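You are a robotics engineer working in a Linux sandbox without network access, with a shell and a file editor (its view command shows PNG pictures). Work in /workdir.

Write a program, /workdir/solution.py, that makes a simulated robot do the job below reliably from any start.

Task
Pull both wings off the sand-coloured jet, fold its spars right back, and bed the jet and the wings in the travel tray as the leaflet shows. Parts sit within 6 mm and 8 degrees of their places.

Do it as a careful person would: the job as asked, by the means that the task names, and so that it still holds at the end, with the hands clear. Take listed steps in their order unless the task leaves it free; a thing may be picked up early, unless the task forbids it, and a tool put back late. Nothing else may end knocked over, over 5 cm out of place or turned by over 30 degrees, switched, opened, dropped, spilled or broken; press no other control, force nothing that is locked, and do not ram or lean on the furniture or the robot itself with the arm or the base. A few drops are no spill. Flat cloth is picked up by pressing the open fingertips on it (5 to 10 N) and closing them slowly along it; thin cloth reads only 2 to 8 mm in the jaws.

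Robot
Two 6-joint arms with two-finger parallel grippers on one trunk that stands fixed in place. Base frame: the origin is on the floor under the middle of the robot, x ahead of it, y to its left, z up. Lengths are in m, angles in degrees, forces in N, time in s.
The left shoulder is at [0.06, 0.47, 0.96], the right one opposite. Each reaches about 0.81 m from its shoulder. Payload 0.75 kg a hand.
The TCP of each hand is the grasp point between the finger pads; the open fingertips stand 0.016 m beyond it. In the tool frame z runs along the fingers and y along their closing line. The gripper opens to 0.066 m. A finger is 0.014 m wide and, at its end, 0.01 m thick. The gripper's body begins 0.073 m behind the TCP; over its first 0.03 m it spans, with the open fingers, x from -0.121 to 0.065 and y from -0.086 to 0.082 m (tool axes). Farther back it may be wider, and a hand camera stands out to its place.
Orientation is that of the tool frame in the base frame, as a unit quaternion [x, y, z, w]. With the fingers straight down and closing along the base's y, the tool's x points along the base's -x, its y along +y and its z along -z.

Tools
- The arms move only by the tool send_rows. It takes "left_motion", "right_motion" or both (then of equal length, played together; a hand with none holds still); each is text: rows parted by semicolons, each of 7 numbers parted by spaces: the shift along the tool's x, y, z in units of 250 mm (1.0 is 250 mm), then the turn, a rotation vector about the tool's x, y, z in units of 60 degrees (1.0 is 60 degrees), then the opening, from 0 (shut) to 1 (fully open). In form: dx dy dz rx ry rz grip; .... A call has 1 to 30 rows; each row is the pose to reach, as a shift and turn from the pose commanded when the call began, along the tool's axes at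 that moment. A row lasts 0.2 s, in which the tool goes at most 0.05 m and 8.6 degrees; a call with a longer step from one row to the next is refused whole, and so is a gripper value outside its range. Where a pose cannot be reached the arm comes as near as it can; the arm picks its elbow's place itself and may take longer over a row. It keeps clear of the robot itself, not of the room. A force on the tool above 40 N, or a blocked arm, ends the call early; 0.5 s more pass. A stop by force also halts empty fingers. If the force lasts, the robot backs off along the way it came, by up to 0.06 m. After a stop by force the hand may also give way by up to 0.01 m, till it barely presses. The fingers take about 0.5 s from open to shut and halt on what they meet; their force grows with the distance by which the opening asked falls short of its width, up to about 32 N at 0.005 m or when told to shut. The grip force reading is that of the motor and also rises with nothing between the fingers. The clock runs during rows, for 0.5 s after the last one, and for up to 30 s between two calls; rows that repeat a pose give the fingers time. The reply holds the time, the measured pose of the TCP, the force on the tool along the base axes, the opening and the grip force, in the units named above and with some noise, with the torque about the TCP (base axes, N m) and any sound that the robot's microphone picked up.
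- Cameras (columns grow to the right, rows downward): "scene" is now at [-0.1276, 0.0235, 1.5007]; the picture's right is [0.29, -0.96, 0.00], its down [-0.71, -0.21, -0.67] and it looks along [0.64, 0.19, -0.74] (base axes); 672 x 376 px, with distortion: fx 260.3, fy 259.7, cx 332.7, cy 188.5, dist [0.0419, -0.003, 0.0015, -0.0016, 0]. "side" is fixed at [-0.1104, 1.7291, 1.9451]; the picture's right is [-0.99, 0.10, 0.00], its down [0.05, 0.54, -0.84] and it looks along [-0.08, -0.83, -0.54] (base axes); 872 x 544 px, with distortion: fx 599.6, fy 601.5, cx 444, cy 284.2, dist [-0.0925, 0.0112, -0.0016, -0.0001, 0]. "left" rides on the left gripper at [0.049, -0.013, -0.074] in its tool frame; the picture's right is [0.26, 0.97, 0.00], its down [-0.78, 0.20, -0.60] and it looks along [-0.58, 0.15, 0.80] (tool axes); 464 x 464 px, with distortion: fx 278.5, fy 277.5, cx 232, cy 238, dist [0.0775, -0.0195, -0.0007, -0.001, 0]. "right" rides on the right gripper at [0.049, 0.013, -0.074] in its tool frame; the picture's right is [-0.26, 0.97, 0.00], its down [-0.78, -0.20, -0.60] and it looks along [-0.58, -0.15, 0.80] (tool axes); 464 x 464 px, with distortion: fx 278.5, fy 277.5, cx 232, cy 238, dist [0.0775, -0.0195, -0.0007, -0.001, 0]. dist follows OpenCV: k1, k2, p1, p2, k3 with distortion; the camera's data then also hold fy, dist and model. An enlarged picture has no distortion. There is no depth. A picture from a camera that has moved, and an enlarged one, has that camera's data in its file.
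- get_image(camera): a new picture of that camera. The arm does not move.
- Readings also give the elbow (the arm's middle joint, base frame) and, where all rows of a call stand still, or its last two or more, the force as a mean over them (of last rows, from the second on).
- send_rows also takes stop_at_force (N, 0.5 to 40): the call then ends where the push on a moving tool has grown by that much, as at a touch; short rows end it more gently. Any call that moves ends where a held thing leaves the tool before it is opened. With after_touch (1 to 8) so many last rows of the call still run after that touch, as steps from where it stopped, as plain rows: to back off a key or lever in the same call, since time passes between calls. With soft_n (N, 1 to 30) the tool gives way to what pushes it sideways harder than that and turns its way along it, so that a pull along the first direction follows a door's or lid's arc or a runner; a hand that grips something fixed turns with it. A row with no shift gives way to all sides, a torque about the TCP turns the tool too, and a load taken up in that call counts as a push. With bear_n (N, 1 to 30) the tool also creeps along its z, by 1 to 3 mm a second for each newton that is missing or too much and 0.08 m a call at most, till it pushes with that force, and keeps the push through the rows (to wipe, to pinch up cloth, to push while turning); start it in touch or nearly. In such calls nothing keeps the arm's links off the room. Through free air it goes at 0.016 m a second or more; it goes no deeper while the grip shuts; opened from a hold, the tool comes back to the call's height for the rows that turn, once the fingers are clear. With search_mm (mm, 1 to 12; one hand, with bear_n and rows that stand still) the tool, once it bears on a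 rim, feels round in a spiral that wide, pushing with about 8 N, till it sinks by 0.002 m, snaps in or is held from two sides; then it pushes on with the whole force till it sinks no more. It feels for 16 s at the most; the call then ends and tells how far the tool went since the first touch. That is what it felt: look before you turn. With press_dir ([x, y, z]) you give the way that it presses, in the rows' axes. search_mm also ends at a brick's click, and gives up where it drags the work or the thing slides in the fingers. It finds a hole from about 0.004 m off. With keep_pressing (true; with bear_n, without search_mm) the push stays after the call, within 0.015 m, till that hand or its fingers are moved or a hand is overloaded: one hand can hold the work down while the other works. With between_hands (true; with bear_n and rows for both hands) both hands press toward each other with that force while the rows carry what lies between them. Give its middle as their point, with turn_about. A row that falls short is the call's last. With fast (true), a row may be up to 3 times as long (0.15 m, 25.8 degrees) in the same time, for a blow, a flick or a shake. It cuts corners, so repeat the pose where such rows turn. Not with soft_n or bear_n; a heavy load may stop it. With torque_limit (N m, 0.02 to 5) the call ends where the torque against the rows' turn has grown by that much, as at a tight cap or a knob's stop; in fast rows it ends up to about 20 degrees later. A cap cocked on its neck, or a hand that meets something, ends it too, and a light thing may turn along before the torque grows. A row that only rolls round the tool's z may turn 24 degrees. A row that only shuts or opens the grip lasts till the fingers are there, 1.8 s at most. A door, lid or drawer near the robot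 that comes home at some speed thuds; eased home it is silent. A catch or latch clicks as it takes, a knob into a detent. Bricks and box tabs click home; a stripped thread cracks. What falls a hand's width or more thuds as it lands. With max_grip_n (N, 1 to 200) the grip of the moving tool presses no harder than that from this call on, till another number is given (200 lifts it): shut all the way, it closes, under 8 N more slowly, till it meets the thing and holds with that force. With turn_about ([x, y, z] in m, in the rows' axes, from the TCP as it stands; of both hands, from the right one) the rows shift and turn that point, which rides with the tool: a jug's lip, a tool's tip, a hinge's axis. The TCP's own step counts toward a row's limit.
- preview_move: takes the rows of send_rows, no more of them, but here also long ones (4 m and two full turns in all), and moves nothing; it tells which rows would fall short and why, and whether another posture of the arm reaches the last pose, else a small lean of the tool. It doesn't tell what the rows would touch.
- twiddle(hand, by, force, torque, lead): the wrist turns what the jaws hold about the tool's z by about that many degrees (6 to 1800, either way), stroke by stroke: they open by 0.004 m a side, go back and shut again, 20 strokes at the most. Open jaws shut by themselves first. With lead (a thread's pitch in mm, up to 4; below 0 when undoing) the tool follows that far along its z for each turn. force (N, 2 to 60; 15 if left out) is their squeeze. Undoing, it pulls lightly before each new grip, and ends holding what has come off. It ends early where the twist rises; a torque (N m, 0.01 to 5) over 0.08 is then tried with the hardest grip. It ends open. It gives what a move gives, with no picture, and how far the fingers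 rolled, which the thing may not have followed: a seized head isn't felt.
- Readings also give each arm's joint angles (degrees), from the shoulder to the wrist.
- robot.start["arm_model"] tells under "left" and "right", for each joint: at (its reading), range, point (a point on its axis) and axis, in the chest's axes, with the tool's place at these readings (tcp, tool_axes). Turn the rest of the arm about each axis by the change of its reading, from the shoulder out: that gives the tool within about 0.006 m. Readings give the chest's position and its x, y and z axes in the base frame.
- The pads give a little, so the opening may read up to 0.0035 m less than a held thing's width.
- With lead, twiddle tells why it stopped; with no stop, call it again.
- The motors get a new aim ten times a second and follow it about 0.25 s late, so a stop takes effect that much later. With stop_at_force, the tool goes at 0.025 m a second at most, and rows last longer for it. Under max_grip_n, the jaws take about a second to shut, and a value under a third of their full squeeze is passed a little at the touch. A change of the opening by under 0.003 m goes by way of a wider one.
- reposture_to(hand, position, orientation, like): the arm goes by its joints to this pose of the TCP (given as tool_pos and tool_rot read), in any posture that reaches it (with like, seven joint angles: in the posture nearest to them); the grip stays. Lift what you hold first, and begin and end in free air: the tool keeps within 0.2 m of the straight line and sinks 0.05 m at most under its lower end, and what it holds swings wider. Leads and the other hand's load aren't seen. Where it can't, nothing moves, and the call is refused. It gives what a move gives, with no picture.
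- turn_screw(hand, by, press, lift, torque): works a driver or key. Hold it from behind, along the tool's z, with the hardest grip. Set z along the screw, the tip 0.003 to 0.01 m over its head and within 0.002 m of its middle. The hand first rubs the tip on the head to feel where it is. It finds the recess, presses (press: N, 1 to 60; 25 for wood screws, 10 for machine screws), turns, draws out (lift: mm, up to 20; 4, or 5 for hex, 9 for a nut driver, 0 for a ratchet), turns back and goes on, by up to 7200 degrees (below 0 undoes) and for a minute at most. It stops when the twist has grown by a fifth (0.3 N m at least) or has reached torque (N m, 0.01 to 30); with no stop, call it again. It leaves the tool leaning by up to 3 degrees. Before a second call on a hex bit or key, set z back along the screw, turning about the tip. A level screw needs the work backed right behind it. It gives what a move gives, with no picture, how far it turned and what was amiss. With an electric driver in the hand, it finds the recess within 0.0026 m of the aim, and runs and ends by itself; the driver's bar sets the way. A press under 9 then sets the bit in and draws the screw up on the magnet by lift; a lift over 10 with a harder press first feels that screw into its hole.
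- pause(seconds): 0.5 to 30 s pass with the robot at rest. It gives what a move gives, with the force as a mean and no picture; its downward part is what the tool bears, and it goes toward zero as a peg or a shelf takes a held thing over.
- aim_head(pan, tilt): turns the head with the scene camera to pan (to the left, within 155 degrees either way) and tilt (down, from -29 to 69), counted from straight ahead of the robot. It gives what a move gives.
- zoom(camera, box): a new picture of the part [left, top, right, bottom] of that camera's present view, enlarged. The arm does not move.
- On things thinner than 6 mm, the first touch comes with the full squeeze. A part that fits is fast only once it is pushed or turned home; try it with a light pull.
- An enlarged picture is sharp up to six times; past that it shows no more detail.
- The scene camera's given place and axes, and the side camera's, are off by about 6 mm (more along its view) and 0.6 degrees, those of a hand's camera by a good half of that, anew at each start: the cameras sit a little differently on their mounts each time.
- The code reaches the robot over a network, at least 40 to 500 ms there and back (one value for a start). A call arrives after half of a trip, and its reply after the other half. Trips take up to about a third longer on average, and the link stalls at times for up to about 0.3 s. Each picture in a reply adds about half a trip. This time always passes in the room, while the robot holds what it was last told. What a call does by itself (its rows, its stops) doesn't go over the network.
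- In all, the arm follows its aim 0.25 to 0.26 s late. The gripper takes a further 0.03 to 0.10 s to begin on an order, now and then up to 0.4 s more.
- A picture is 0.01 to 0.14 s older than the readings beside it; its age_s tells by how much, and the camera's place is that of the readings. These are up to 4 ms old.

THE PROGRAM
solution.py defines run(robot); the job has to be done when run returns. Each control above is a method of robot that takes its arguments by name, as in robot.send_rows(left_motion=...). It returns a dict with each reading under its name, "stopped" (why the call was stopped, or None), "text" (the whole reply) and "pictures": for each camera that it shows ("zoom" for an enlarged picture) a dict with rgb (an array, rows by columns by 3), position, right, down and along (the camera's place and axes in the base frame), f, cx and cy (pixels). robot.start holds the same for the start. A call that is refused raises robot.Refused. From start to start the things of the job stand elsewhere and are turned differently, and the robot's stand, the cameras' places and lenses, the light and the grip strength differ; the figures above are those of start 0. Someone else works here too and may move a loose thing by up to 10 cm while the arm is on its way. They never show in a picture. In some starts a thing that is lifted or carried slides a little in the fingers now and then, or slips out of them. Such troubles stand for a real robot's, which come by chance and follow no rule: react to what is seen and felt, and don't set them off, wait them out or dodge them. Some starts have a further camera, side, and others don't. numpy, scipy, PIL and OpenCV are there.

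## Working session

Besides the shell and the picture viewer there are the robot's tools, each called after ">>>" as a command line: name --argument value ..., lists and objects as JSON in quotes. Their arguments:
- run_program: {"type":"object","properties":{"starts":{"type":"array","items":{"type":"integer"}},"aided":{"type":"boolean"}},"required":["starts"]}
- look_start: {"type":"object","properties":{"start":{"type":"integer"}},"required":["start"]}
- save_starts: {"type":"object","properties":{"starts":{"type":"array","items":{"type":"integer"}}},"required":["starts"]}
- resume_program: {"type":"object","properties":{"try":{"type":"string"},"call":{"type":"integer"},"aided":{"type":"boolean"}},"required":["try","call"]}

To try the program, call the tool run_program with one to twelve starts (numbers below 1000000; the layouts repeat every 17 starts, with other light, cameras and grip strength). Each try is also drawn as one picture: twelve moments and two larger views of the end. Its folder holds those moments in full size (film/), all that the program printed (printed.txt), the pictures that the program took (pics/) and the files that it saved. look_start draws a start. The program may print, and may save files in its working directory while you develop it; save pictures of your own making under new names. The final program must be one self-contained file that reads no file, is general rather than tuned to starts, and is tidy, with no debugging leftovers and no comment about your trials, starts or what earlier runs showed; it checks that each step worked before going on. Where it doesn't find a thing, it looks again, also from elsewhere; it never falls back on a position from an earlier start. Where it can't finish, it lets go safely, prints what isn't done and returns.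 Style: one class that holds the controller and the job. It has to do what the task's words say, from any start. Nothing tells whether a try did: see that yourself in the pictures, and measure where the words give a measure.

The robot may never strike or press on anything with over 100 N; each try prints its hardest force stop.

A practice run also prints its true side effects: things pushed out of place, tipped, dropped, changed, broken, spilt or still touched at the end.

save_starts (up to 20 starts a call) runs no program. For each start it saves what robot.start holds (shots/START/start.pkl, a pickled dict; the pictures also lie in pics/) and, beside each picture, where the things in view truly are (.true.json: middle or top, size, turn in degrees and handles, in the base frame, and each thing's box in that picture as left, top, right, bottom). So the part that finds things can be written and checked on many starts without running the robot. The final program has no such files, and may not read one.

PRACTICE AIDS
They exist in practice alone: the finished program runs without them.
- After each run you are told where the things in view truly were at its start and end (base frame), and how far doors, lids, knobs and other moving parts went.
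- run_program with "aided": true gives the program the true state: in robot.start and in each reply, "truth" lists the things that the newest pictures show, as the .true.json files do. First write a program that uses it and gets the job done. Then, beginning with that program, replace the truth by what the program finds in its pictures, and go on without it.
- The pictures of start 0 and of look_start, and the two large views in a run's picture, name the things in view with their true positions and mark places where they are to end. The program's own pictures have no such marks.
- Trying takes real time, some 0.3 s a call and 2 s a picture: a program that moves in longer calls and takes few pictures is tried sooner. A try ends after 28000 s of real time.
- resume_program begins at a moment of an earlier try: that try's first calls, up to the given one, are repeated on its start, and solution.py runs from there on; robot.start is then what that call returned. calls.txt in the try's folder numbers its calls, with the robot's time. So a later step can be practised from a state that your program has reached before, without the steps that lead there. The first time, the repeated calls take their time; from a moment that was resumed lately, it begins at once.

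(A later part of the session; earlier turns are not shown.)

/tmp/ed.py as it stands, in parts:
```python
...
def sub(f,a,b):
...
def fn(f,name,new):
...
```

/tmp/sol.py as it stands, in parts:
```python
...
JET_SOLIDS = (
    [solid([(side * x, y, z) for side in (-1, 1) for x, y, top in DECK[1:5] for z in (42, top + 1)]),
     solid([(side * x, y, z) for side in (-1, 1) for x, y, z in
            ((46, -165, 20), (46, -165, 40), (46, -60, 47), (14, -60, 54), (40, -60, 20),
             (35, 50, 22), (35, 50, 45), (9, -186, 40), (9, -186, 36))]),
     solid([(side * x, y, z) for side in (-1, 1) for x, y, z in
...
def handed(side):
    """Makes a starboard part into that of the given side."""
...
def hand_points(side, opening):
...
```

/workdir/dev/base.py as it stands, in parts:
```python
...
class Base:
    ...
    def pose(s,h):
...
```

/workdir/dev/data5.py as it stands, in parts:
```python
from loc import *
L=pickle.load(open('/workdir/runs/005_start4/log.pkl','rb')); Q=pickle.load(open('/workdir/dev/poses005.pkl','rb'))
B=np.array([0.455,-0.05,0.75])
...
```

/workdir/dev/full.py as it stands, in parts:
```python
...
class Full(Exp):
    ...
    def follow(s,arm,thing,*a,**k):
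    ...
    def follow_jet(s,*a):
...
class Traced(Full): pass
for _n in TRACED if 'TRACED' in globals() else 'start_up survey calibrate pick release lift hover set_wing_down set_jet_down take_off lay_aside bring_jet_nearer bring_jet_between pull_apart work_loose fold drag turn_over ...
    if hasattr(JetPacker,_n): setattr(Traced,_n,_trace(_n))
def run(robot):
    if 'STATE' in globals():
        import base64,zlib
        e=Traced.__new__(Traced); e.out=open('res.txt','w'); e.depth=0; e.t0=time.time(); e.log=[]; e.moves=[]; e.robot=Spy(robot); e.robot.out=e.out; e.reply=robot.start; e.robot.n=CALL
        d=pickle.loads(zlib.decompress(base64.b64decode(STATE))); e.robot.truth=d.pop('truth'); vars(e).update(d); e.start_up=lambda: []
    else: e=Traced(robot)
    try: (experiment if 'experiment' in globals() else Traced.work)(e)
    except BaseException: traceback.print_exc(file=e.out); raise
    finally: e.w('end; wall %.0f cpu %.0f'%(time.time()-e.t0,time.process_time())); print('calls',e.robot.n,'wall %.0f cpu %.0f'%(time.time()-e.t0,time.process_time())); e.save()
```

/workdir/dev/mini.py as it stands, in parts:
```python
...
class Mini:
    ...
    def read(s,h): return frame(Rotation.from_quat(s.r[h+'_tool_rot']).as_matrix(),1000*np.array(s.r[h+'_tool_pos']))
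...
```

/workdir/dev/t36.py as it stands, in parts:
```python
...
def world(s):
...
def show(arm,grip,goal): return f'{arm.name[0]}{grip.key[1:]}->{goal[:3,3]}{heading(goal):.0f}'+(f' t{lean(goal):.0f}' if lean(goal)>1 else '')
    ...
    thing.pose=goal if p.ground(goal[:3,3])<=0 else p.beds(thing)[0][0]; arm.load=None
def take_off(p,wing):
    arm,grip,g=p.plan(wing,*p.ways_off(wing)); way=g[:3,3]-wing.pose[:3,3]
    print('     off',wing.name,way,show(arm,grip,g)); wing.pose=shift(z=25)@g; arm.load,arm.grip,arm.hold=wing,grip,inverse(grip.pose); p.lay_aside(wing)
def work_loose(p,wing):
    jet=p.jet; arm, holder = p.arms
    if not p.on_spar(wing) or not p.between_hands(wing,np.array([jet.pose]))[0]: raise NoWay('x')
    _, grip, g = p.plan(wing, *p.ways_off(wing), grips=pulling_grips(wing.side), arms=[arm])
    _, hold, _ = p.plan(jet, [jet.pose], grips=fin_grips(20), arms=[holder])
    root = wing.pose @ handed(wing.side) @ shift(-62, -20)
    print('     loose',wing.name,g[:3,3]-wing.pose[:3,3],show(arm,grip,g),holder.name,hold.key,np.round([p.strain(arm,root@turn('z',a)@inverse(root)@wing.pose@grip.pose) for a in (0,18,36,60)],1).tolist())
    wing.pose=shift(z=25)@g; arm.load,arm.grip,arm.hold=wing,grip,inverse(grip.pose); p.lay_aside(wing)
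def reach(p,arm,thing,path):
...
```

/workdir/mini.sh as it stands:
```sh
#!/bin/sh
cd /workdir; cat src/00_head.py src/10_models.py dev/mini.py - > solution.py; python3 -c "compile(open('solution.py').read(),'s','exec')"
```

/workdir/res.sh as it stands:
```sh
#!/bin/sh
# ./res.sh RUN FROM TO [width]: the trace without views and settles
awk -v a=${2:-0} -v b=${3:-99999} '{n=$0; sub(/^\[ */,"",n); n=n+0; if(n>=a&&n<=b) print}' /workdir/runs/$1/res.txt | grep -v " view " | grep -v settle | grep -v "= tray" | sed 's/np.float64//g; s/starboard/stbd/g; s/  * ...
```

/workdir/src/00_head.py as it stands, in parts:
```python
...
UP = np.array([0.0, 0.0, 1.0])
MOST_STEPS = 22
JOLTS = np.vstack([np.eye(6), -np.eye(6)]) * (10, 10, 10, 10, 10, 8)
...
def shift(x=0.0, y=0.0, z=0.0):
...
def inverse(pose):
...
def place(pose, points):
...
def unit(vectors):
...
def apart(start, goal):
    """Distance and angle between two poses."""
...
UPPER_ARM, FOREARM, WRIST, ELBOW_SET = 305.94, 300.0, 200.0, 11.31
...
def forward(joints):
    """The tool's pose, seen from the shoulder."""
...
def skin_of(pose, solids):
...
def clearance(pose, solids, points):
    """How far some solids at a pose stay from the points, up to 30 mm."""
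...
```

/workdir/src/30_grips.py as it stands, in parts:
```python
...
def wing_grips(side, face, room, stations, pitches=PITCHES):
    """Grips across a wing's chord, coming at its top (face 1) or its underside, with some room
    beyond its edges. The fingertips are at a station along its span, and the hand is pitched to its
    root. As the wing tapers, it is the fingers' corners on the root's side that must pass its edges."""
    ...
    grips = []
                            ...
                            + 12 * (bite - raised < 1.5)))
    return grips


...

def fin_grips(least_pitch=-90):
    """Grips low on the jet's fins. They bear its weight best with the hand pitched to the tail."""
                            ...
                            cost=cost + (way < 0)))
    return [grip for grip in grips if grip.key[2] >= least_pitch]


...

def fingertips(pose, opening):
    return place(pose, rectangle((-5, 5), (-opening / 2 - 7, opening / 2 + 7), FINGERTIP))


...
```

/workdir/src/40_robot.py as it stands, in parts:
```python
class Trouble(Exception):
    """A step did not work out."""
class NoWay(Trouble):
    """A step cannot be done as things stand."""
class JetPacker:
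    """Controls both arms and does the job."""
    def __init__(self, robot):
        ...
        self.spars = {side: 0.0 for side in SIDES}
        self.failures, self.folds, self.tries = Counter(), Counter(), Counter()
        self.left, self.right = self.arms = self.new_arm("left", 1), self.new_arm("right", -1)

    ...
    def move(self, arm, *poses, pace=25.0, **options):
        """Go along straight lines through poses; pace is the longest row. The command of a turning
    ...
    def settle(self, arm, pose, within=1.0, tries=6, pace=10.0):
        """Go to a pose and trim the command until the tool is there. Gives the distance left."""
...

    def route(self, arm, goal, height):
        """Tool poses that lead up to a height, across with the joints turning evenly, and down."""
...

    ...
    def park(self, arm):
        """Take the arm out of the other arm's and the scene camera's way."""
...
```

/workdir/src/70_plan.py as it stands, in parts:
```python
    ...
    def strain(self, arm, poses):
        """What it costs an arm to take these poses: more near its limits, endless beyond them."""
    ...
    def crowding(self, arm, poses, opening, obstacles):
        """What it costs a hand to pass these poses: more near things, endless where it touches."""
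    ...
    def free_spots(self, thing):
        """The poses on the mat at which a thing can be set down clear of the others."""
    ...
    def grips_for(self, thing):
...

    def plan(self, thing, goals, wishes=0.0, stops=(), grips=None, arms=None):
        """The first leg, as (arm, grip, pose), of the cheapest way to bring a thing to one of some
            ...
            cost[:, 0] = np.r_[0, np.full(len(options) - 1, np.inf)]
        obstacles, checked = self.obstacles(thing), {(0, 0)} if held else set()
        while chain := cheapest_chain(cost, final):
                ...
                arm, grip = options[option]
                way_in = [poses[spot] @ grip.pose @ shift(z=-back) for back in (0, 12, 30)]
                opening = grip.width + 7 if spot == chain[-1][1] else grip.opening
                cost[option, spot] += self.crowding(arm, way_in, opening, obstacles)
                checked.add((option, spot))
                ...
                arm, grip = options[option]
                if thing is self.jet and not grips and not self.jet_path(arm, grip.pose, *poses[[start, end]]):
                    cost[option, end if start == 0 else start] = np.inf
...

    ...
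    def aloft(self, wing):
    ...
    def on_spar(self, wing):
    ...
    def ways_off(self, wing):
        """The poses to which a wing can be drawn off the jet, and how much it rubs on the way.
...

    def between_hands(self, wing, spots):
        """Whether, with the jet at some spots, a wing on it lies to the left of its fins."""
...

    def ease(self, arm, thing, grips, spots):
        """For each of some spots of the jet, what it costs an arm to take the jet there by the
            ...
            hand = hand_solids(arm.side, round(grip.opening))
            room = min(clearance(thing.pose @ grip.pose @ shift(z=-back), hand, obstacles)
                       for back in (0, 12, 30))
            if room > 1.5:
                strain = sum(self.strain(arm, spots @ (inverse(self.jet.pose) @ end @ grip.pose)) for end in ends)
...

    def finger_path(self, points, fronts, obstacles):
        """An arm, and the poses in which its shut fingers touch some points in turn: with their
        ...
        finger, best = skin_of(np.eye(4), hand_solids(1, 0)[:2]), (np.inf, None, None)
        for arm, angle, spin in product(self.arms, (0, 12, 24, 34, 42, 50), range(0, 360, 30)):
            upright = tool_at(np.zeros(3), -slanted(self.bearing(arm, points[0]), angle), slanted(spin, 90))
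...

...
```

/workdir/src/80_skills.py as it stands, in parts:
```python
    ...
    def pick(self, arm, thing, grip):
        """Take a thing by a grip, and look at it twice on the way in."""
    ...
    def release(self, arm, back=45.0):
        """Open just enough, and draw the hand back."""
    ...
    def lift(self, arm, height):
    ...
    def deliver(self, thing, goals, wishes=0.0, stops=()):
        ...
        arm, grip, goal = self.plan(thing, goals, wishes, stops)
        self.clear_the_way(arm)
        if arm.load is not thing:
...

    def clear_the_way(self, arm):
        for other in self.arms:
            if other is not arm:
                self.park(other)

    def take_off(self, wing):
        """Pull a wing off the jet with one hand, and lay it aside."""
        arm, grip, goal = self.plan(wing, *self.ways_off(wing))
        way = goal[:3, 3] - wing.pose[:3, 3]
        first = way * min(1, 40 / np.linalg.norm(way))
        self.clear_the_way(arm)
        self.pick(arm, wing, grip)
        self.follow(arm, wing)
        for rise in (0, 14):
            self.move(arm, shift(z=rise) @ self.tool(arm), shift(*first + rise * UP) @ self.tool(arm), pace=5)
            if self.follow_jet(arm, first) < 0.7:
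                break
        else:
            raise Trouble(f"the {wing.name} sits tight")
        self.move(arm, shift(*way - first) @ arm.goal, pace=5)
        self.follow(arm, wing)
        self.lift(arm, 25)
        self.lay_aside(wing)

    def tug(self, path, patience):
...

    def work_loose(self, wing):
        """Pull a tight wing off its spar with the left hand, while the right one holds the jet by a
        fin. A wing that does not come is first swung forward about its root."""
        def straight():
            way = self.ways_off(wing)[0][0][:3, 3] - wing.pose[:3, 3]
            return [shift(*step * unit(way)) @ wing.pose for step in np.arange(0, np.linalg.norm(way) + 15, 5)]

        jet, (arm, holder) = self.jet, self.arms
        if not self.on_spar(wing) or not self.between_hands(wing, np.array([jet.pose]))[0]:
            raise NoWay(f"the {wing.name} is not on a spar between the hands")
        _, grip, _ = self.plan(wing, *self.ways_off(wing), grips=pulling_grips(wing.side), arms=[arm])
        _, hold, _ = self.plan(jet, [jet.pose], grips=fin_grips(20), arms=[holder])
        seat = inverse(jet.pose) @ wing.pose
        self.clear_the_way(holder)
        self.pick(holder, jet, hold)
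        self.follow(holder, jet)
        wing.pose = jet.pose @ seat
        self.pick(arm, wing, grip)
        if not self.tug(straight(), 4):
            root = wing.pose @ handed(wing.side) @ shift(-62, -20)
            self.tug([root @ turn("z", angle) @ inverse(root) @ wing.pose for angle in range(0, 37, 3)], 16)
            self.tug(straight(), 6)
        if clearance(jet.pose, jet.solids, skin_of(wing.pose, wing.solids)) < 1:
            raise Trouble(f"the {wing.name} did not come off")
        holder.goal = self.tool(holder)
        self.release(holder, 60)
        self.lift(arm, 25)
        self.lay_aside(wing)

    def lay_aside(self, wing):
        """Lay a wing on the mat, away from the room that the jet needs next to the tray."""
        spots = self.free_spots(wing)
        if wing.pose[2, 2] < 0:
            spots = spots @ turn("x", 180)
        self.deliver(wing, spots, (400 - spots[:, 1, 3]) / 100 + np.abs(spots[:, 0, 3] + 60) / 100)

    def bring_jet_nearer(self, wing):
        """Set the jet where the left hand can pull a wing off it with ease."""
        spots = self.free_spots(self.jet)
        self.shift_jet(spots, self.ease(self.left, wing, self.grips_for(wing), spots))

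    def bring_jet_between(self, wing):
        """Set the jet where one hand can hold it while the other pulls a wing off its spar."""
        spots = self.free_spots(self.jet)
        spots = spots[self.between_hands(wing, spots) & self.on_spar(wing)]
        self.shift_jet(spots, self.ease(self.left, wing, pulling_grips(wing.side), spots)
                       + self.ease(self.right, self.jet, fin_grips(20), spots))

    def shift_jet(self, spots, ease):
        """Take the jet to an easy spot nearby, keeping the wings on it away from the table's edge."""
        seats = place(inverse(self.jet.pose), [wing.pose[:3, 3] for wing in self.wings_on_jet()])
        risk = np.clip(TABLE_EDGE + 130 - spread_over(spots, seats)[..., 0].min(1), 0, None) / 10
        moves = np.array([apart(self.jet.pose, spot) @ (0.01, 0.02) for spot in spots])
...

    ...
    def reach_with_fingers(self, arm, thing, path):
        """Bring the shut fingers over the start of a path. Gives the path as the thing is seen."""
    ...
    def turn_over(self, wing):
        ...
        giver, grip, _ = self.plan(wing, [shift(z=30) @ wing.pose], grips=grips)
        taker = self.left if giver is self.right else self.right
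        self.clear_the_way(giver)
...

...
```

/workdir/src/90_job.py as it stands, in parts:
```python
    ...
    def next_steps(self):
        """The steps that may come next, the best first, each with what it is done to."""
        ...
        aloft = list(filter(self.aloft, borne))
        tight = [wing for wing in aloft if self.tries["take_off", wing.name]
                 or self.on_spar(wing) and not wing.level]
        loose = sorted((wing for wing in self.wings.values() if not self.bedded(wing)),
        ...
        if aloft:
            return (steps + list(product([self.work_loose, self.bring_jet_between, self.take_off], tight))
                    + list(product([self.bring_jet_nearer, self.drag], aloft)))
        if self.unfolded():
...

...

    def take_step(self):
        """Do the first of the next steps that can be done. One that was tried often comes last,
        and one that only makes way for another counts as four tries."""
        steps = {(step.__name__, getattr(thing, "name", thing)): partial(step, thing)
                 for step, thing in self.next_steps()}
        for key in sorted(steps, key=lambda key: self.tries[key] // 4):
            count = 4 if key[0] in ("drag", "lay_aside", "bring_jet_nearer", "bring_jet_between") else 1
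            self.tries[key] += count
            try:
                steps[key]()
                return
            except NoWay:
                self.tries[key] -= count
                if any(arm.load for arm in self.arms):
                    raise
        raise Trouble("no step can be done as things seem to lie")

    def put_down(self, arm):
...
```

View /workdir/v/a.png

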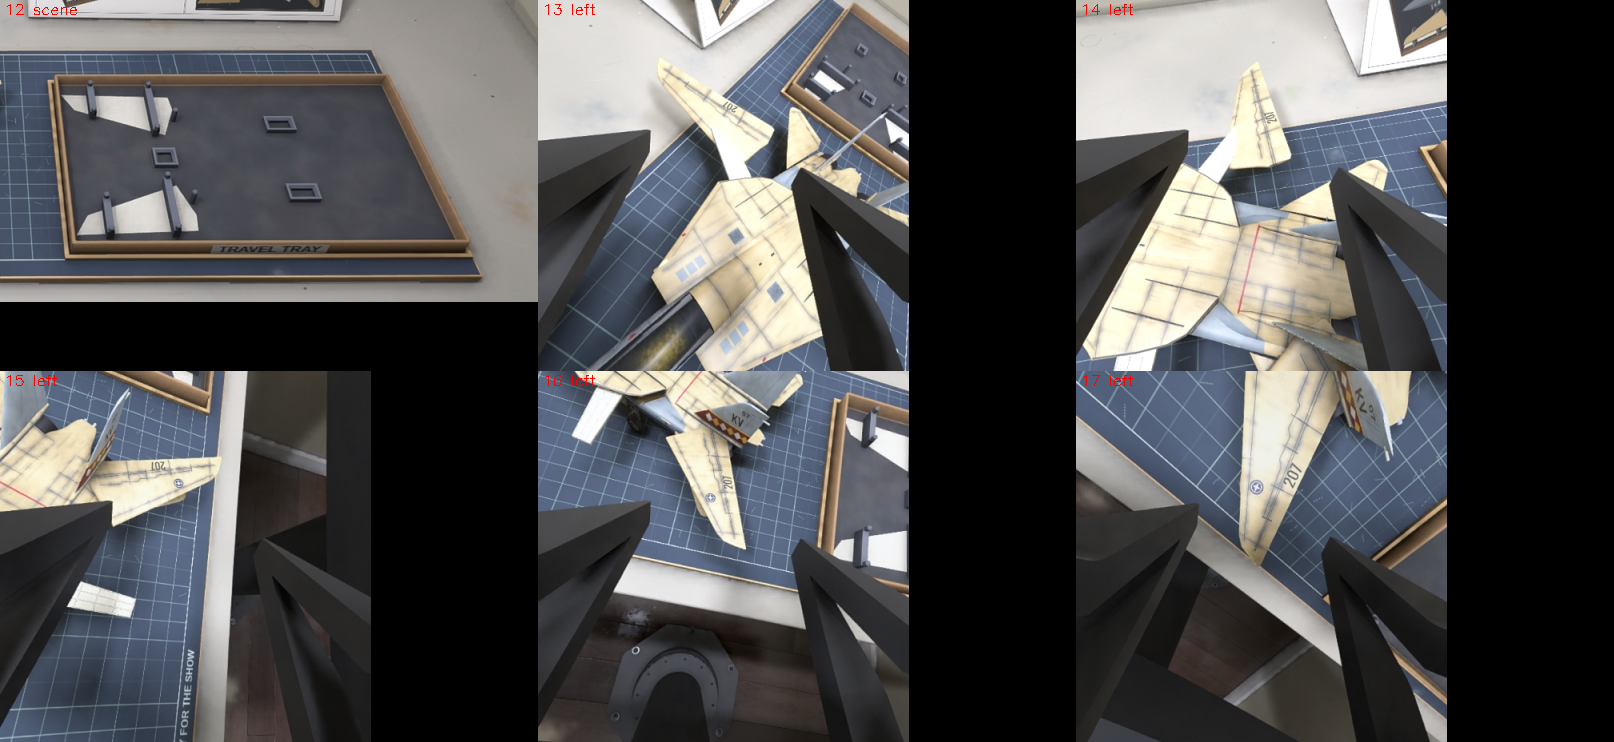

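```bash
cd /workdir; cp -r src /tmp/src_044; cat > /tmp/e.py <<'E'
import sys; sys.path.insert(0,'/workdir/dev')
from ed import *
fn('30_grips.py','pulling_grips','')
sub('30_grips.py','def fin_grips(least_pitch=-90):','def fin_grips():')
sub('30_grips.py','    return [grip for grip in grips if grip.key[2] >= least_pitch]','    return grips')
sub('40_robot.py','''    def route(self, arm, goal, height):''','''    def wait(self, seconds):
        self.reply = self.robot.pause(seconds=seconds)

    def route(self, arm, goal, height):''')
sub('70_plan.py','def plan(self, thing, goals, wishes=0.0, stops=(), grips=None, arms=None):','def plan(self, thing, goals, wishes=0.0, stops=(), grips=None, arms=None, avoid=NOWHERE):')
sub('70_plan.py','obstacles, checked = self.obstacles(thing), {(0, 0)} if held else set()','obstacles, checked = np.vstack([self.obstacles(thing), avoid]), {(0, 0)} if held else set()')
sub('00_head.py','MOST_STEPS = 22','NOWHERE = np.zeros((0, 3))\nMOST_STEPS = 30')
sub('70_plan.py','if thing is self.jet and not grips and not self.jet_path','if thing is self.jet and not self.jet_path')
fn('70_plan.py','between_hands','''
    def other(self, arm):
        return self.left if arm is self.right else self.right

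    def team_up(self, task):
        """An arm and its grip on a fin of the jet, and the plan that the task makes for the other
        arm, which has to avoid the first one's hand and the room under its forearm."""
        jet, obstacles = self.jet, self.obstacles(self.jet)
        options = [(self.strain(arm, jet.pose @ grip.pose) + grip.cost + self.failures[arm.name, grip.key], arm, grip)
                   for arm, grip in product(self.arms, fin_grips())]
        for cost, holder, hold in sorted(options, key=lambda option: option[0]):
            tool = jet.pose @ hold.pose
            if np.isinf(cost) or np.isinf(self.crowding(holder, way_in(tool), hold.opening, obstacles)):
                continue
            forearm = np.linspace(place(tool, (0, 0, -WRIST)), (self.base @ holder.shoulder)[:3, 3], 40)
            hand = place(tool, hand_points(holder.side, round(hold.opening)))
            avoid = np.vstack([hand + step for step in 1.5 * JOLTS[:, :3]]
                              + [forearm * (1, 1, part) for part in np.linspace(0, 1.2, 12)])
            with suppress(NoWay):
                return holder, hold, task(arms=[self.other(holder)], avoid=avoid)
        raise NoWay("the hands cannot both get at the jet")
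''')
sub('70_plan.py','''                way_in = [poses[spot] @ grip.pose @ shift(z=-back) for back in (0, 12, 30)]
''','')
sub('70_plan.py','self.crowding(arm, way_in, opening, obstacles)','self.crowding(arm, way_in(poses[spot] @ grip.pose), opening, obstacles)')
sub('70_plan.py','''            room = min(clearance(thing.pose @ grip.pose @ shift(z=-back), hand, obstacles)
                       for back in (0, 12, 30))
''','''            room = min(clearance(tool, hand, obstacles) for tool in way_in(thing.pose @ grip.pose))
''')
sub('30_grips.py','def fingertips(pose, opening):','''def way_in(tool):
    return [tool @ shift(z=-back) for back in (0, 12, 30)]


def fingertips(pose, opening):''')
sub('70_plan.py','def finger_path(self, points, fronts, obstacles):','def finger_path(self, points, fronts, obstacles, arms=None, avoid=NOWHERE):')
sub('70_plan.py','''        for arm, angle, spin in product(self.arms, (0, 12''','''        obstacles = np.vstack([obstacles, avoid])
        for arm, angle, spin in product(arms or self.arms, (0, 12''')
fn('80_skills.py','clear_the_way','''
    def clear_the_way(self, arm):
        if self.other(arm).load is None:
            self.park(self.other(arm))
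''')
sub('80_skills.py','taker = self.left if giver is self.right else self.right','taker = self.other(giver)')
fn('80_skills.py','take_off','''
    def take_off(self, wing):
        """Pull a wing off the jet with one hand, and lay it aside."""
        arm, grip, goal = self.plan(wing, *self.ways_off(wing))
        way = goal[:3, 3] - wing.pose[:3, 3]
        first = way * min(1, 40 / np.linalg.norm(way))
        self.clear_the_way(arm)
        self.pick(arm, wing, grip)
        self.follow(arm, wing)
        start = self.tool(arm)
        self.move(arm, shift(*first) @ start, pace=5)
        if self.follow_jet(arm, first) > 0.7:
            self.move(arm, start, pace=5)
            raise Trouble(f"the {wing.name} sits tight")
        self.move(arm, shift(*way) @ start, pace=5)
        self.follow(arm, wing)
        self.lift(arm, 25)
        self.lay_aside(wing)
''')
fn('80_skills.py','tug','''
    def hold_jet(self, holder, hold, wing):
        """Take the jet by a fin where it stands. Gives how this has moved the wing on it."""
        before, seat = wing.pose, inverse(self.jet.pose) @ wing.pose
        self.clear_the_way(holder)
        self.pick(holder, self.jet, hold)
        self.follow(holder, self.jet)
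        wing.pose = self.jet.pose @ seat
        return wing.pose @ inverse(before)

    def let_jet_go(self, holder):
        holder.goal = self.tool(holder)
        self.release(holder, 60)
''')
fn('80_skills.py','work_loose','''
    def work_loose(self, wing):
        """Pull a tight wing off while the other hand holds the jet. The arms are soft: the farther
        their commands part, the harder they pull."""
        holder, hold, (arm, grip, goal) = self.team_up(partial(self.plan, wing, *self.ways_off(wing)))
        way = goal[:3, 3] - wing.pose[:3, 3]
        self.hold_jet(holder, hold, wing)
        self.pick(arm, wing, grip)
        self.follow(arm, wing)
        start, stand = self.tool(arm), self.tool(holder)
        self.move(arm, shift(*way) @ start, pace=4)
        for back in (0, 25, 50):
            self.move(holder, shift(*-back * unit(way) * (1, 1, 0)) @ stand, pace=4)
            self.wait(1 + back / 5)
            self.follow(holder, self.jet)
            self.follow(arm, wing)
            if clearance(self.jet.pose, self.jet.solids, skin_of(wing.pose, wing.solids)) > 2:
                break
        else:
            self.move(holder, stand, pace=6)
            self.move(arm, start, pace=6)
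            raise Trouble(f"the {wing.name} did not come off")
        self.let_jet_go(holder)
        self.lift(arm, 25)
        self.lay_aside(wing)

    def pry(self, wing):
        """Ease a wing that is jammed on a spar: while one hand holds the jet, the other one's shut
        fingers lean on the wing's tip from behind till it swings forward."""
        if not self.on_spar(wing):
            raise NoWay(f"the {wing.name} is not on a spar")
        seat, steps = wing.pose @ handed(wing.side), np.linspace(-14, 82, 9)
        ahead = unit(seat[:3, 1] * (1, 1, 0))
        points = place(seat, (48, -32, -5)) + np.outer(steps, ahead + UP / 12)
        holder, hold, (arm, path) = self.team_up(partial(
            self.finger_path, points, np.tile(-ahead, (len(steps), 1)),
            np.vstack([self.obstacles(self.jet, wing), skin_of(self.jet.pose, JET_SOLIDS)])))
        path = self.reach_with_fingers(arm, wing, self.hold_jet(holder, hold, wing) @ np.array(path))
        self.settle(arm, path[0], within=1.5, tries=3, pace=5)
        self.move(arm, *path[1:], pace=3)
        for _ in range(8):
            if apart(self.tool(arm), path[-1])[0] > 28:
                self.wait(6)
        back = shift(*-15 * ahead) @ self.tool(arm)
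        self.move(arm, back, back @ shift(z=-60), pace=8)
        self.let_jet_go(holder)
''')
fn('80_skills.py','bring_jet_between','''
    def bring_jet_between(self, wing):
        """Set the jet where the left hand gets at a wing on it while the right one holds a fin.
        That arm holds firmest when the jet's tail points at its shoulder."""
        spots = self.free_spots(self.jet)
        radial = unit((spots[:, :3, 3] - (self.base @ self.right.shoulder)[:3, 3]) * (1, 1, 0))
        askew = np.degrees(np.arccos((spots[:, :3, 1] * radial).sum(1).clip(-1, 1)))
        self.shift_jet(spots, self.ease(self.left, wing, self.grips_for(wing), spots)
                       + self.ease(self.right, self.jet, fin_grips(), spots) + (askew / 20) ** 2)
''')
sub('80_skills.py','''[..., 0].min(1), 0, None) / 10''','''[..., 0].min(1), 0, None) / 2''')
sub('90_job.py','''            return (steps + list(product([self.work_loose, self.bring_jet_between, self.take_off], tight))
                    + list(product([self.bring_jet_nearer, self.drag], aloft)))''','''            return (steps + list(product([self.work_loose, self.pry, self.bring_jet_between, self.take_off], tight))
                    + list(product([self.bring_jet_nearer, self.drag], (wing for _, wing in steps if self.aloft(wing)))))''')
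fn('90_job.py','take_step','''
    def take_step(self):
        """Do the first of the next steps that can be done, unless it has had more than its share
        of tries."""
        steps = {(step.__name__, getattr(thing, "name", thing)): partial(step, thing)
                 for step, thing in self.next_steps()}
        for key in sorted(steps, key=lambda key: self.tries[key] // PATIENCE.get(key[0], 1)):
            self.tries[key] += 1
            try:
                steps[key]()
                return
            except NoWay:
                self.tries[key] -= 1
                if any(arm.load for arm in self.arms):
                    raise
        raise Trouble("no step can be done as things seem to lie")
''')
sub('00_head.py','MOST_STEPS = 30','MOST_STEPS, PATIENCE = 30, {"stow": 4, "fold": 4, "turn_over": 4}')
E
python3 /tmp/e.py; sed -i 's/pull_apart work_loose/pry hold_jet work_loose/' dev/full.py; ./build.sh; ls runs/043_start15/state* runs/043_start17/state* | head -40; cat dev/t36.py
```

```text
runs/043_start15/state_123.pkl
runs/043_start15/state_141.pkl
runs/043_start15/state_170.pkl
runs/043_start15/state_191.pkl
runs/043_start15/state_219.pkl
runs/043_start15/state_240.pkl
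runs/043_start15/state_271.pkl
runs/043_start15/state_293.pkl
runs/043_start15/state_327.pkl
runs/043_start15/state_349.pkl
runs/043_start15/state_35.pkl
runs/043_start15/state_357.pkl
runs/043_start15/state_369.pkl
runs/043_start15/state_377.pkl
runs/043_start15/state_389.pkl
runs/043_start15/state_396.pkl
runs/043_start15/state_408.pkl
runs/043_start15/state_446.pkl
runs/043_start15/state_458.pkl
runs/043_start15/state_481.pkl
runs/043_start15/state_493.pkl
runs/043_start15/state_526.pkl
runs/043_start15/state_538.pkl
runs/043_start15/state_54.pkl
runs/043_start15/state_541.pkl
runs/043_start15/state_553.pkl
runs/043_start15/state_556.pkl
runs/043_start15/state_568.pkl
runs/043_start15/state_571.pkl
runs/043_start15/state_583.pkl
runs/043_start15/state_586.pkl
runs/043_start15/state_598.pkl
runs/043_start15/state_601.pkl
runs/043_start15/state_613.pkl
runs/043_start15/state_616.pkl
runs/043_start15/state_628.pkl
runs/043_start15/state_631.pkl
runs/043_start15/state_643.pkl
runs/043_start15/state_646.pkl
runs/043_start15/state_658.pkl
from lib import *
from truth import truth
np.set_printoptions(precision=0)
def world(s):
    st=pickle.load(open(f'/workdir/shots/{s}/start.pkl','rb'))
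    p=JetPacker(Record(start=st,get_image=lambda camera: st)); T=truth(s); B=np.array(T['travel board']['centre'])*1e3+[0,0,3]
    p.base=shift(*-B); p.tray=new_tray(TRAY_ON_MAT)
    j=T['sand-coloured jet']; p.jet=new_jet(shift(*(np.array(j['centre'])*1e3-B)[:2])@turn('z',j['yaw']+90),p.spars)
    for side,n in SIDES.items():
        w=T.get(f'sand-coloured {n} wing')
        if w: p.wings[side]=new_wing(side,shift(*(np.array(w['centre'])*1e3-B))@turn('z',w['yaw']+90)@turn('x',180*(w['tilt']>90)))
    F=pickle.load(open('found9.pkl','rb')).get(s%17)
    if F:
        if s%17==13: p.jet.pose=F['jet']
        for side,w in p.wings.items():
            if s%17==7 and side==1: continue
            t=T[f'sand-coloured {SIDES[side]} wing']
            if 1<t['tilt']<90: w.pose=frame(F['wings'][side][:3,:3],w.pose[:3,3]-(0,0,0.4))
            elif w.pose[2,3]<4: w.pose[2,3]=2.5
        if s%17==7: p.wings[1].pose=frame(F['wings'][1][:3,:3],p.wings[1].pose[:3,3]) if s!=7 else shift(111,123,2.5)@turn('z',-61)@turn('x',180)
    for w in p.wings.values(): w.level=lean(w.pose)<1
    return p
def show(arm,grip,goal): return f'{arm.name[0]}{grip.key[1:]}->{goal[:3,3]}{heading(goal):.0f}'+(f' t{lean(goal):.0f}' if lean(goal)>1 else '')
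def deliver(p,thing,goals,wishes=0.,stops=()):
    t=time.time(); arm,grip,goal=p.plan(thing,goals,wishes,stops); print('    ',thing.name,show(arm,grip,goal),'%.1fs'%(time.time()-t))
    if thing is p.jet:
        for w in p.wings_on_jet(): w.pose=goal@inverse(thing.pose)@w.pose
    thing.pose=goal if p.ground(goal[:3,3])<=0 else p.beds(thing)[0][0]; arm.load=None
def take_off(p,wing):
    arm,grip,g=p.plan(wing,*p.ways_off(wing)); way=g[:3,3]-wing.pose[:3,3]
    print('     off',wing.name,way,show(arm,grip,g)); wing.pose=shift(z=25)@g; arm.load,arm.grip,arm.hold=wing,grip,inverse(grip.pose); p.lay_aside(wing)
def work_loose(p,wing):
    jet=p.jet; arm, holder = p.arms
    if not p.on_spar(wing) or not p.between_hands(wing,np.array([jet.pose]))[0]: raise NoWay('x')
    _, grip, g = p.plan(wing, *p.ways_off(wing), grips=pulling_grips(wing.side), arms=[arm])
    _, hold, _ = p.plan(jet, [jet.pose], grips=fin_grips(20), arms=[holder])
    root = wing.pose @ handed(wing.side) @ shift(-62, -20)
    print('     loose',wing.name,g[:3,3]-wing.pose[:3,3],show(arm,grip,g),holder.name,hold.key,np.round([p.strain(arm,root@turn('z',a)@inverse(root)@wing.pose@grip.pose) for a in (0,18,36,60)],1).tolist())
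    wing.pose=shift(z=25)@g; arm.load,arm.grip,arm.hold=wing,grip,inverse(grip.pose); p.lay_aside(wing)
def reach(p,arm,thing,path):
    print('     fingers',thing.name,arm.name,'lean %.0f'%lean(path[0]),path[-1][:3,3]-path[0][:3,3])
    if thing is not p.jet: thing.pose=shift(*(path[-1][:3,3]-path[0][:3,3]))@thing.pose
    return path
def fold(p,side):
    _fold(p,side); p.spars[side]=48; p.jet.solids=new_jet(p.jet.pose,p.spars).solids
_fold=JetPacker.fold
def turn_over(p,wing):
    grips=wing_grips(wing.side, -1, WING_ON_MAT, [22])
    giver, grip, _ = p.plan(wing, [shift(z=30) @ wing.pose], grips=grips); taker=p.right if giver is p.left else p.left
    giver.load,giver.grip,giver.hold=wing,grip,inverse(grip.pose); p.reply=dict(p.reply,left_width=grip.width/1e3)
    t=time.time(); pose,g=p.meeting(giver,taker); print('     flip %.1fs'%(time.time()-t),grip.key,g.key,pose[:3,3],'leans',[round(lean(pose@x.pose)) for x in (grip,g)],p.joints_for(giver,pose@grip.pose),p.joints_for(taker,pose@g.pose)); giver.load=None; wing.pose=pose
    taker.load,taker.grip,taker.hold=wing,g,inverse(g.pose); p.stow(wing)
if __name__=='__main__':
  JetPacker.deliver=deliver; JetPacker.take_off=take_off; JetPacker.fold=fold; JetPacker.turn_over=turn_over; JetPacker.work_loose=work_loose
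  JetPacker.reach_with_fingers=reach; JetPacker.move=JetPacker.settle=lambda *a,**k:0
  for s in map(int,sys.argv[1:]):
    p=world(s); print(s,-p.base[:2,3])
    for k in range(12):
        if not p.undone(): break
        for st,x in p.next_steps():
            try: st(x); break
            except NoWay as e: print('    NOWAY',st.__name__,e); p.left.load=p.right.load=None
        else: break
```

```bash
cd /workdir; cat > /tmp/e.py <<'E'
import sys; sys.path.insert(0,'/workdir/dev')
from ed import *
sub('00_head.py','"turn_over": 4}','"turn_over": 4, "take_off": 2}')
sub('40_robot.py','''        self.failures, self.folds''','''        self.tight = set()
        self.failures, self.folds''')
sub('80_skills.py','''            self.move(arm, start, pace=5)
            raise Trouble(f"the {wing.name} sits tight")''','''            self.tight.add(wing.side)
            self.move(arm, start, pace=5)
            raise Trouble(f"the {wing.name} sits tight")''')
sub('90_job.py','''[wing for wing in aloft if self.tries["take_off", wing.name]
                 or self.on_spar(wing) and not wing.level]''','''[wing for wing in aloft if wing.side in self.tight or self.on_spar(wing) and not wing.level]''')
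import re
s=open('/workdir/dev/t36.py').read()
a=s.index('def work_loose'); b=s.index('def reach(')
s=s[:a]+'''def work_loose(p,wing):
    t=time.time(); holder,hold,(arm,grip,g)=p.team_up(partial(p.plan,wing,*p.ways_off(wing)))
    print('     loose %.1fs'%(time.time()-t),wing.name,g[:3,3]-wing.pose[:3,3],show(arm,grip,g),holder.name,hold.key)
    if STUCK and p.on_spar(wing) and not getattr(wing,'pried',0): raise NoWay('stuck')
    wing.pose=shift(z=25)@g; arm.load,arm.grip,arm.hold=wing,grip,inverse(grip.pose); p.lay_aside(wing)
def hold_jet(p,holder,hold,wing): print('     hold',holder.name,hold.key); wing.pried=1; return np.eye(4)
STUCK=1
'''+s[b:]
s=s.replace("JetPacker.move=JetPacker.settle=lambda *a,**k:0","JetPacker.move=JetPacker.settle=JetPacker.wait=JetPacker.let_jet_go=lambda *a,**k:0; JetPacker.hold_jet=hold_jet")
s=s.replace("if thing is not p.jet: thing.pose","if thing is not p.jet and not p.aloft(thing): thing.pose")
s=s.replace("p=world(s); print","p=world(s); p.tight={-1} if s%17==15 else set(); print")
open('/workdir/dev/t36.py','w').write(s)
s=open('/workdir/dev/full.py').read()
s=s.replace("vars(e).update(d);","e.tight=set(); vars(e).update(d);")
open('/workdir/dev/full.py','w').write(s)
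E
python3 /tmp/e.py; cd dev; timeout 500 python3 t36.py 0 15
```

```text
0 [505.   0.]
    NOWAY work_loose the hands cannot both get at the jet
    NOWAY pry the hands cannot both get at the jet
     jet l(-1, 0, 1)->[-80. 300.   0.]-30 0.1s
     loose 1.4s starboard wing [ 88. -51.   0.] l(5, 18, 1)->[ 70. 166.  44.]-18 t3 right (0, -1, 45, 1)
    NOWAY work_loose stuck
     hold right (0, -1, 45, 1)
     fingers starboard wing left lean 12 [30. 91.  8.]
     loose 1.4s starboard wing [ 88. -51.   0.] l(5, 18, 1)->[ 70. 166.  44.]-18 t3 right (0, -1, 45, 1)
     starboard wing l(5, 18, 1)->[ 40. 380.   2.]105 0.7s
     fingers jet left lean 0 [-23. -57.   0.]
     fingers jet left lean 0 [-39. -48.   0.]
     jet r(1, 45, -1)->[ -20. -215.    7.]0 0.1s
     port wing l(-8, 0, -1)->[-120.   80.    2.]-105 0.9s
     port wing r(-8, 18, -1)->[-90. -84.  20.]-90 0.6s
     starboard wing l(-8, 0, -1)->[-120.   80.    2.]90 0.7s
     starboard wing r(-8, 25, 1)->[ 50. -84.  20.]90 0.7s
15 [ 505. -100.]
     loose 2.5s port wing [-23.  19.   2.] l(36, -30, 1)->[-120.  162.   51.]17 t4 right (0, 1, 45, 1)
     port wing l(36, -30, 1)->[-60. 380.   2.]-120 0.3s
    NOWAY work_loose the hands cannot both get at the jet
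    NOWAY pry the hands cannot both get at the jet
     jet l(-1, 0, 1)->[-80. 340.   0.]-45 0.1s
     loose 0.6s starboard wing [ 58. -31.   0.] l(5, 18, 1)->[ 34. 177.  46.]-17 t11 right (0, 1, 35, 1)
    NOWAY work_loose stuck
     hold right (0, 1, 35, 1)
     fingers starboard wing left lean 24 [27. 92.  8.]
     loose 0.6s starboard wing [ 58. -31.   0.] l(5, 18, 1)->[ 34. 177.  46.]-17 t11 right (0, 1, 35, 1)
     starboard wing l(5, 18, 1)->[ 80. 380.   2.]15 1.1s
     fingers jet left lean 0 [-37. -52.   0.]
     fingers jet left lean 0 [-48. -35.   0.]
     jet r(1, 35, -1)->[ -20. -215.    7.]0 0.1s
     port wing l(-8, 0, -1)->[-120.  140.    2.]-105 1.2s
     port wing r(-8, 18, -1)->[-90. -84.  20.]-90 0.9s
     starboard wing l(-8, 18, 1)->[-120.  100.    2.]0 1.1s
     starboard wing r(-8, 18, 1)->[ 50. -84.  20.]90 1.0s
```

```bash
cd /workdir; cat > /tmp/e.py <<'E'
import sys; sys.path.insert(0,'/workdir/dev')
from ed import *
sub('70_plan.py','def team_up(self, task):','def team_up(self, wing, task):')
sub('70_plan.py','''        options = [(self.strain(arm, jet.pose @ grip.pose) + grip.cost + self.failures[arm.name, grip.key], arm, grip)
                   for arm, grip in product(self.arms, fin_grips())]''','''        options = [(self.strain(arm, jet.pose @ grip.pose) + grip.cost + self.failures[arm.name, grip.key]
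                    + (grip.key[1] != wing.side), arm, grip) for arm, grip in product(self.arms, fin_grips())]''')
sub('70_plan.py','''"""An arm and its grip on a fin of the jet, and the plan that the task makes for the other
        arm, which has to avoid the first one's hand and the room under its forearm."""''','''"""An arm and its grip on a fin, best the one by a wing, and the plan that the task makes for
        the other arm, which has to avoid the first one's hand and the room under its forearm."""''')
sub('80_skills.py','self.team_up(partial(self.plan, wing, *self.ways_off(wing)))','self.team_up(wing, partial(self.plan, wing, *self.ways_off(wing)))')
sub('80_skills.py','self.team_up(partial(\n','self.team_up(wing, partial(\n')
s=open('/workdir/dev/t36.py').read()
s=s.replace("p.team_up(partial(","p.team_up(wing,partial(")
open('/workdir/dev/t36.py','w').write(s)
E
python3 /tmp/e.py; cd dev; timeout 500 python3 t36.py 0 | head -8; cd ..; ./build.sh full.py
```

```text
0 [505.   0.]
    NOWAY work_loose the hands cannot both get at the jet
    NOWAY pry the hands cannot both get at the jet
     jet l(-1, 0, 1)->[-80. 300.   0.]-30 0.1s
     loose 2.1s starboard wing [ 88. -51.   0.] l(5, 18, 1)->[ 70. 166.  44.]-18 t3 right (0, 1, 45, -1)
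    NOWAY work_loose stuck
     hold right (0, 1, 45, -1)
     fingers starboard wing left lean 0 [30. 91.  8.]
```

```bash
cd /workdir; ./res.sh 043_start12 0 999 160 | grep -n -B14 -A6 '!!' | cut -d- -f2- | head -60; echo; ./res.sh 043_start7 0 999 160 | grep -B7 -A3 '!!'
```

```text
[239 488s] RELEASE right
[240 489s] jaws 58.7 -> 58.7 gf 0.0 tool [-121.3 51.1 20.1] F[1.9 0.6 3.9]
[244 493s] follow 0.84 n233 step[1.5 -0.3 -4.9 -0.4 -0.8 -3.4] port wing [-117.1 80.1 3.2] h-94.1 t0.3 | err [-1.1 0.1 0.2] dh-0.1 tt0
[244 493s] SURVEY .
[248 502s] = jet [-19.3 -214.6 6.6] h0.4 t0.5 | err [-0.2 -2. 0.6] dh0.4 tt0
[248 502s] = port wing [-116.7 80.2 2.5] h-94.1 t0.1 | err [-0.7 0.2 -0.5] dh-0.1 tt0 level1 sc0.91 w3.93
[248 502s] = stbd wing [54.6 -84.1 20.3] h90.7 t0.2 | err [2.6 -1.1 -1.7] dh0.7 tt0 level1 sc0.90 w3.37
[248 502s] = spars {-1: (48.0), 1: (48.0)} [47.7, 48.0] ['the port wing is not in its bed']
[248 502s] STOW port wing
[248 502s] plan port wing right (-1, -8, 18, -1) -> [-89.6 -83.8 20.5] h-90 t0 1.0s
[248 502s] PICK right port wing (-1, -8, 18, -1)
[251 513s] follow 0.79 n126 step[-0.6 -0. 0.4 0. 0. -0.1] port wing [-117.3 80.2 3. ] h-94.2 t0.1 | err [-1.3 0.2 -0. ] dh-0.2 tt0
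[256 518s] follow FAILED port wing [-117.3 80.2 3. ] h-94.2 t0.1 | err [-21.3 -71.8 -0. ] dh3.8 tt0
[256 518s] follow FAILED port wing [-117.3 80.2 3. ] h-94.2 t0.1 | err [-21.3 -71.8 -0. ] dh3.8 tt0
125:[256 518s] !! Trouble the port wing is not where it should be
[256 518s] RECOVER
[256 518s] RELEASE right
[257 521s] jaws 69.6 -> 65.8 gf 0.1 tool [-122.1 57.2 48.5] F[-0.3 0. -0.6]
[259 525s] SURVEY .
[270 557s] = jet [-19.3 -214.6 6.6] h0.4 t0.5 | err [-0.2 -2. 0.6] dh0.4 tt0
[270 557s] = stbd wing [54.6 -84.1 20.2] h90.7 t0.2 | err [2.6 -1.1 -1.8] dh0.7 tt0 level1 sc0.90 w3.37

[184 432s] PICK left stbd wing (1, 22, 40, -1)
[186 439s] follow 0.80 n49 step[0. -0.2 0. 0.1 0.1 -0.2] stbd wing [124.4 160.4 2.5] h-60.7 t179.8 | err [1.4 1.4 -0.5] dh-179.7 tt180
[189 444s] follow 0.78 n46 step[0.1 -0. -0.1 -0.1 -0.1 0.3] stbd wing [124.5 160.4 2.4] h-60.4 t179.9 | err [1.5 1.4 -0.6] dh-179.4 tt180
[193 453s] jaws 0.0 -> 32.6 gf 18.9 tool [141. 154.1 14.5] F[-0.2 -0.1 -0.5]
[193 453s] LIFT left 30
[197 456s] follow FAILED stbd wing [125.3 158.8 30.6] h-60.6 t179.9 | err [2.3 0.8 0.6] dh-179.6 tt180
[197 456s] follow FAILED stbd wing [125.3 158.8 30.6] h-60.6 t179.9 | err [2.3 0.8 0.6] dh-179.6 tt180
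[197 456s] !! Trouble the stbd wing is not where it should be
[197 456s] RECOVER
[198 461s] RELEASE left
[199 463s] jaws 39.6 -> 39.5 gf 0.1 tool [141.2 153.7 15.6] F[1.7 -0.7 -0.7]
--
[208 484s] follow 0.95 n80 step[-0.6 0.4 -0. 0.2 0. -0.2] stbd wing [124.1 160.2 2.5] h-61.2 t179.7 | err [1.1 2.2 -0.5] dh179.8 tt180
[210 486s] follow 0.94 n80 step[-0. 0.2 0.1 0.2 -0.1 0.1] stbd wing [124.1 160.4 2.6] h-61.1 t179.4 | err [1.1 2.4 -0.4] dh179.9 tt180
[213 494s] jaws 0.0 -> 34.5 gf 19.1 tool [142.6 150.4 20.7] F[-1.9 1.3 1.2]
[213 494s] LIFT left 30
[215 496s] follow 0.92 n49 step[-2.3 -1.4 30.3 0.7 -0.1 -2.7] stbd wing [121.8 159. 32.9] h-63.9 t178.7 | err [0.8 1. -0.1] dh-179.9 tt180
 STOPPED 217 send_rows stopped in row 6 (left hand): the held thing left the tool; the commanded pose is now the measured one
[217 506s] HALT left ['stopped in row 6 (left hand): the held thing left the tool; the commanded pose is now the measured one'] [-3.4 2. 0.8]
[217 506s] !! Trouble the left arm halted: stopped in row 6 (left hand): the held thing left the tool; the commanded pose is now the measured one
[217 506s] RECOVER
[217 506s] RELEASE left
[218 508s] jaws 31.4 -> 31.2 gf 0.1 tool [-39.1 95.3 68.3] F[-0.9 0. 0.8]
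--
[231 546s] = spars {-1: (48.5), 1: (48.5)} [48.0, 48.0] ['the stbd wing is not in its bed']
[231 546s] TURN_OVER stbd wing
[231 546s] plan stbd wing right (1, 22, -30, 1) -> [8.1 73.9 33. ] h-137 t0 0.0s
[234 559s] PICK right stbd wing (1, 22, -30, 1)
[236 564s] follow 0.98 n84 step[-0.5 -0.1 0.6 0.5 -0.6 -0.2] stbd wing [7.6 73.8 3.6] h-137.4 t179.2 | err [0.6 -0.2 0.6] dh179.6 tt180
[238 567s] follow 0.98 n83 step[-0.1 0. 0.1 0.1 -0.1 -0. ] stbd wing [7.5 73.8 3.7] h-137.5 t179.1 | err [0.5 -0.2 0.7] dh179.5 tt180
[241 575s] jaws 0.0 -> 0.3 gf 4.2 tool [-4.5 44.4 13.5] F[4. 3.8 2.3]
[241 575s] !! Trouble the fingers missed the stbd wing
[241 575s] RECOVER
[241 575s] RELEASE right
[242 576s] jaws 20.3 -> 19.9 gf 0.1 tool [-3.9 43.3 13.5] F[-0.5 0.1 0. ]
[244 581s] SURVEY .
[255 616s] = jet [-21.3 -215. 6.8] h0.1 t0.2 | err [0.6 -1.1 0.8] dh0.1 tt0
[255 616s] = port wing [-88.5 -84. 23.1] h-90.4 t1.5 | err [-0.5 -1. 1.1] dh-0.4 tt0 level0 sc0.80 w4.90
[255 616s] = stbd wing [43.9 109.2 2.9] h-151.2 t179.9 | err [1.9 1.2 -0.1] dh179.8 tt180 level1 sc0.95 w6.44
[255 616s] = spars {-1: (48.5), 1: (48.0)} [48.0, 48.0] ['the stbd wing is not in its bed']
[255 616s] TURN_OVER stbd wing
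[255 616s] !! NoWay no way was found to move the stbd wing
[255 616s] DRAG stbd wing
[259 638s] follow 0.99 n73 step[-0.2 -0. -0. 0.1 -0.1 -0.1] stbd wing [43.7 109.2 2.8] h-151.3 t179.8 | err [1.7 1.2 -0.2] dh179.7 tt180
[260 642s] jaws 0.0 -> 0.0 gf 0.1 tool [6.9 107.8 88.7] F[2.3 -1.9 -0.2]
--
[280 712s] follow 0.98 n83 step[-0.2 -0.1 0.2 0.1 -0.4 -0.3] stbd wing [-12.3 112.1 3. ] h-152.7 t179.5 | err [0.7 1.1 0. ] dh-179.7 tt180
[282 714s] follow 0.98 n84 step[-0.1 -0. 0.1 0. -0.3 -0.1] stbd wing [-12.4 112.1 3.1] h-152.8 t179.2 | err [0.6 1.1 0.1] dh-179.8 tt180
[285 722s] jaws 0.0 -> 36.2 gf 17.9 tool [-25.7 89.1 17.4] F[2.2 -1.6 6.2]
[285 722s] LIFT left 30
[287 725s] follow 0.94 n54 step[0.6 1. 28.2 1. -0.7 -0.3] stbd wing [-11.8 113.1 31.3] h-153.1 t178.1 | err [0.2 0.1 0.3] dh179.9 tt179
 STOPPED 289 send_rows stopped in row 9 (left hand): the held thing left the tool; the commanded pose is now the measured one
[289 735s] HALT left ['stopped in row 9 (left hand): the held thing left the tool; the commanded pose is now the measured one'] [-1.2 -0.6 0.3]
[289 735s] !! Trouble the left arm halted: stopped in row 9 (left hand): the held thing left the tool; the commanded pose is now the measured one
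[289 735s] RECOVER
[289 735s] RELEASE left
[290 736s] jaws 20.1 -> 20.1 gf 0.0 tool [-96.4 164. 114.6] F[0. -0.7 -0.2]
```

```bash
cd /workdir; grep -h -E 'HALT|!!' runs/027_start7/res.txt | cut -c1-130 | head -20; sed -n '/^\[193 /,/^\[198 /p' runs/043_start7/res.txt | cut -c1-150; python3 - <<'E'
import pickle
L=pickle.load(open('runs/043_start7/log.pkl','rb'))
print([(i,e['tag'],e['n']) for i,e in enumerate(L) if 184<=e['n']<=260])
E
```

```text
[206   521s]     !! Trouble the starboard wing is not where it should be
[227   576s]   HALT left ['stopped in row 7 (left hand): the held thing left the tool; the commanded pose is now the measured one'
[227   576s]   !! Trouble the left arm halted: stopped in row 7 (left hand): the held thing left the tool; the commanded pose is n
[193   453s]     jaws 0.0 -> 32.6 gf 18.9 tool [141.  154.1  14.5] F[-0.2 -0.1 -0.5]
[193   453s]   LIFT left 30
[195   456s]     view 59 left UNSURE 0.96 n24 [ 0.1  0.1  0.2 -0.  -0.  -0. ]
[196   456s]     view 60 left UNSURE 0.95 n24 [ 0.2  0.1  0.2  0.  -0.  -0. ]
[197   456s]     follow FAILED starboard wing [125.3 158.8  30.6] h-60.6 t179.9 | err [2.3 0.8 0.6] dh-179.6 tt180
[197   456s]     follow FAILED starboard wing [125.3 158.8  30.6] h-60.6 t179.9 | err [2.3 0.8 0.6] dh-179.6 tt180
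[197   456s]     !! Trouble the starboard wing is not where it should be
[197   456s] RECOVER
[198   461s]   RELEASE left
[(56, 'scene', 184), (57, 'left', 186), (58, 'left', 189), (59, 'left', 195), (60, 'left', 196), (61, 'scene', 197), (62, 'scene', 204), (63, 'scene', 205), (64, 'left', 208), (65, 'left', 210), (66, 'left', 215), (67, 'scene', 223), (68, 'scene', 224), (69, 'left', 227), (70, 'left', 231), (71, 'right', 236), (72, 'right', 238), (73, 'scene', 247), (74, 'scene', 248), (75, 'left', 251), (76, 'left', 255), (77, 'left', 259)]
```

```bash
cd /workdir; python3 dev/showlog.py runs/043_start7/log.pkl v/a.png 4 0.8 "[57,58,59,61,65,66,71,72]"
```

```text
(no output)
```

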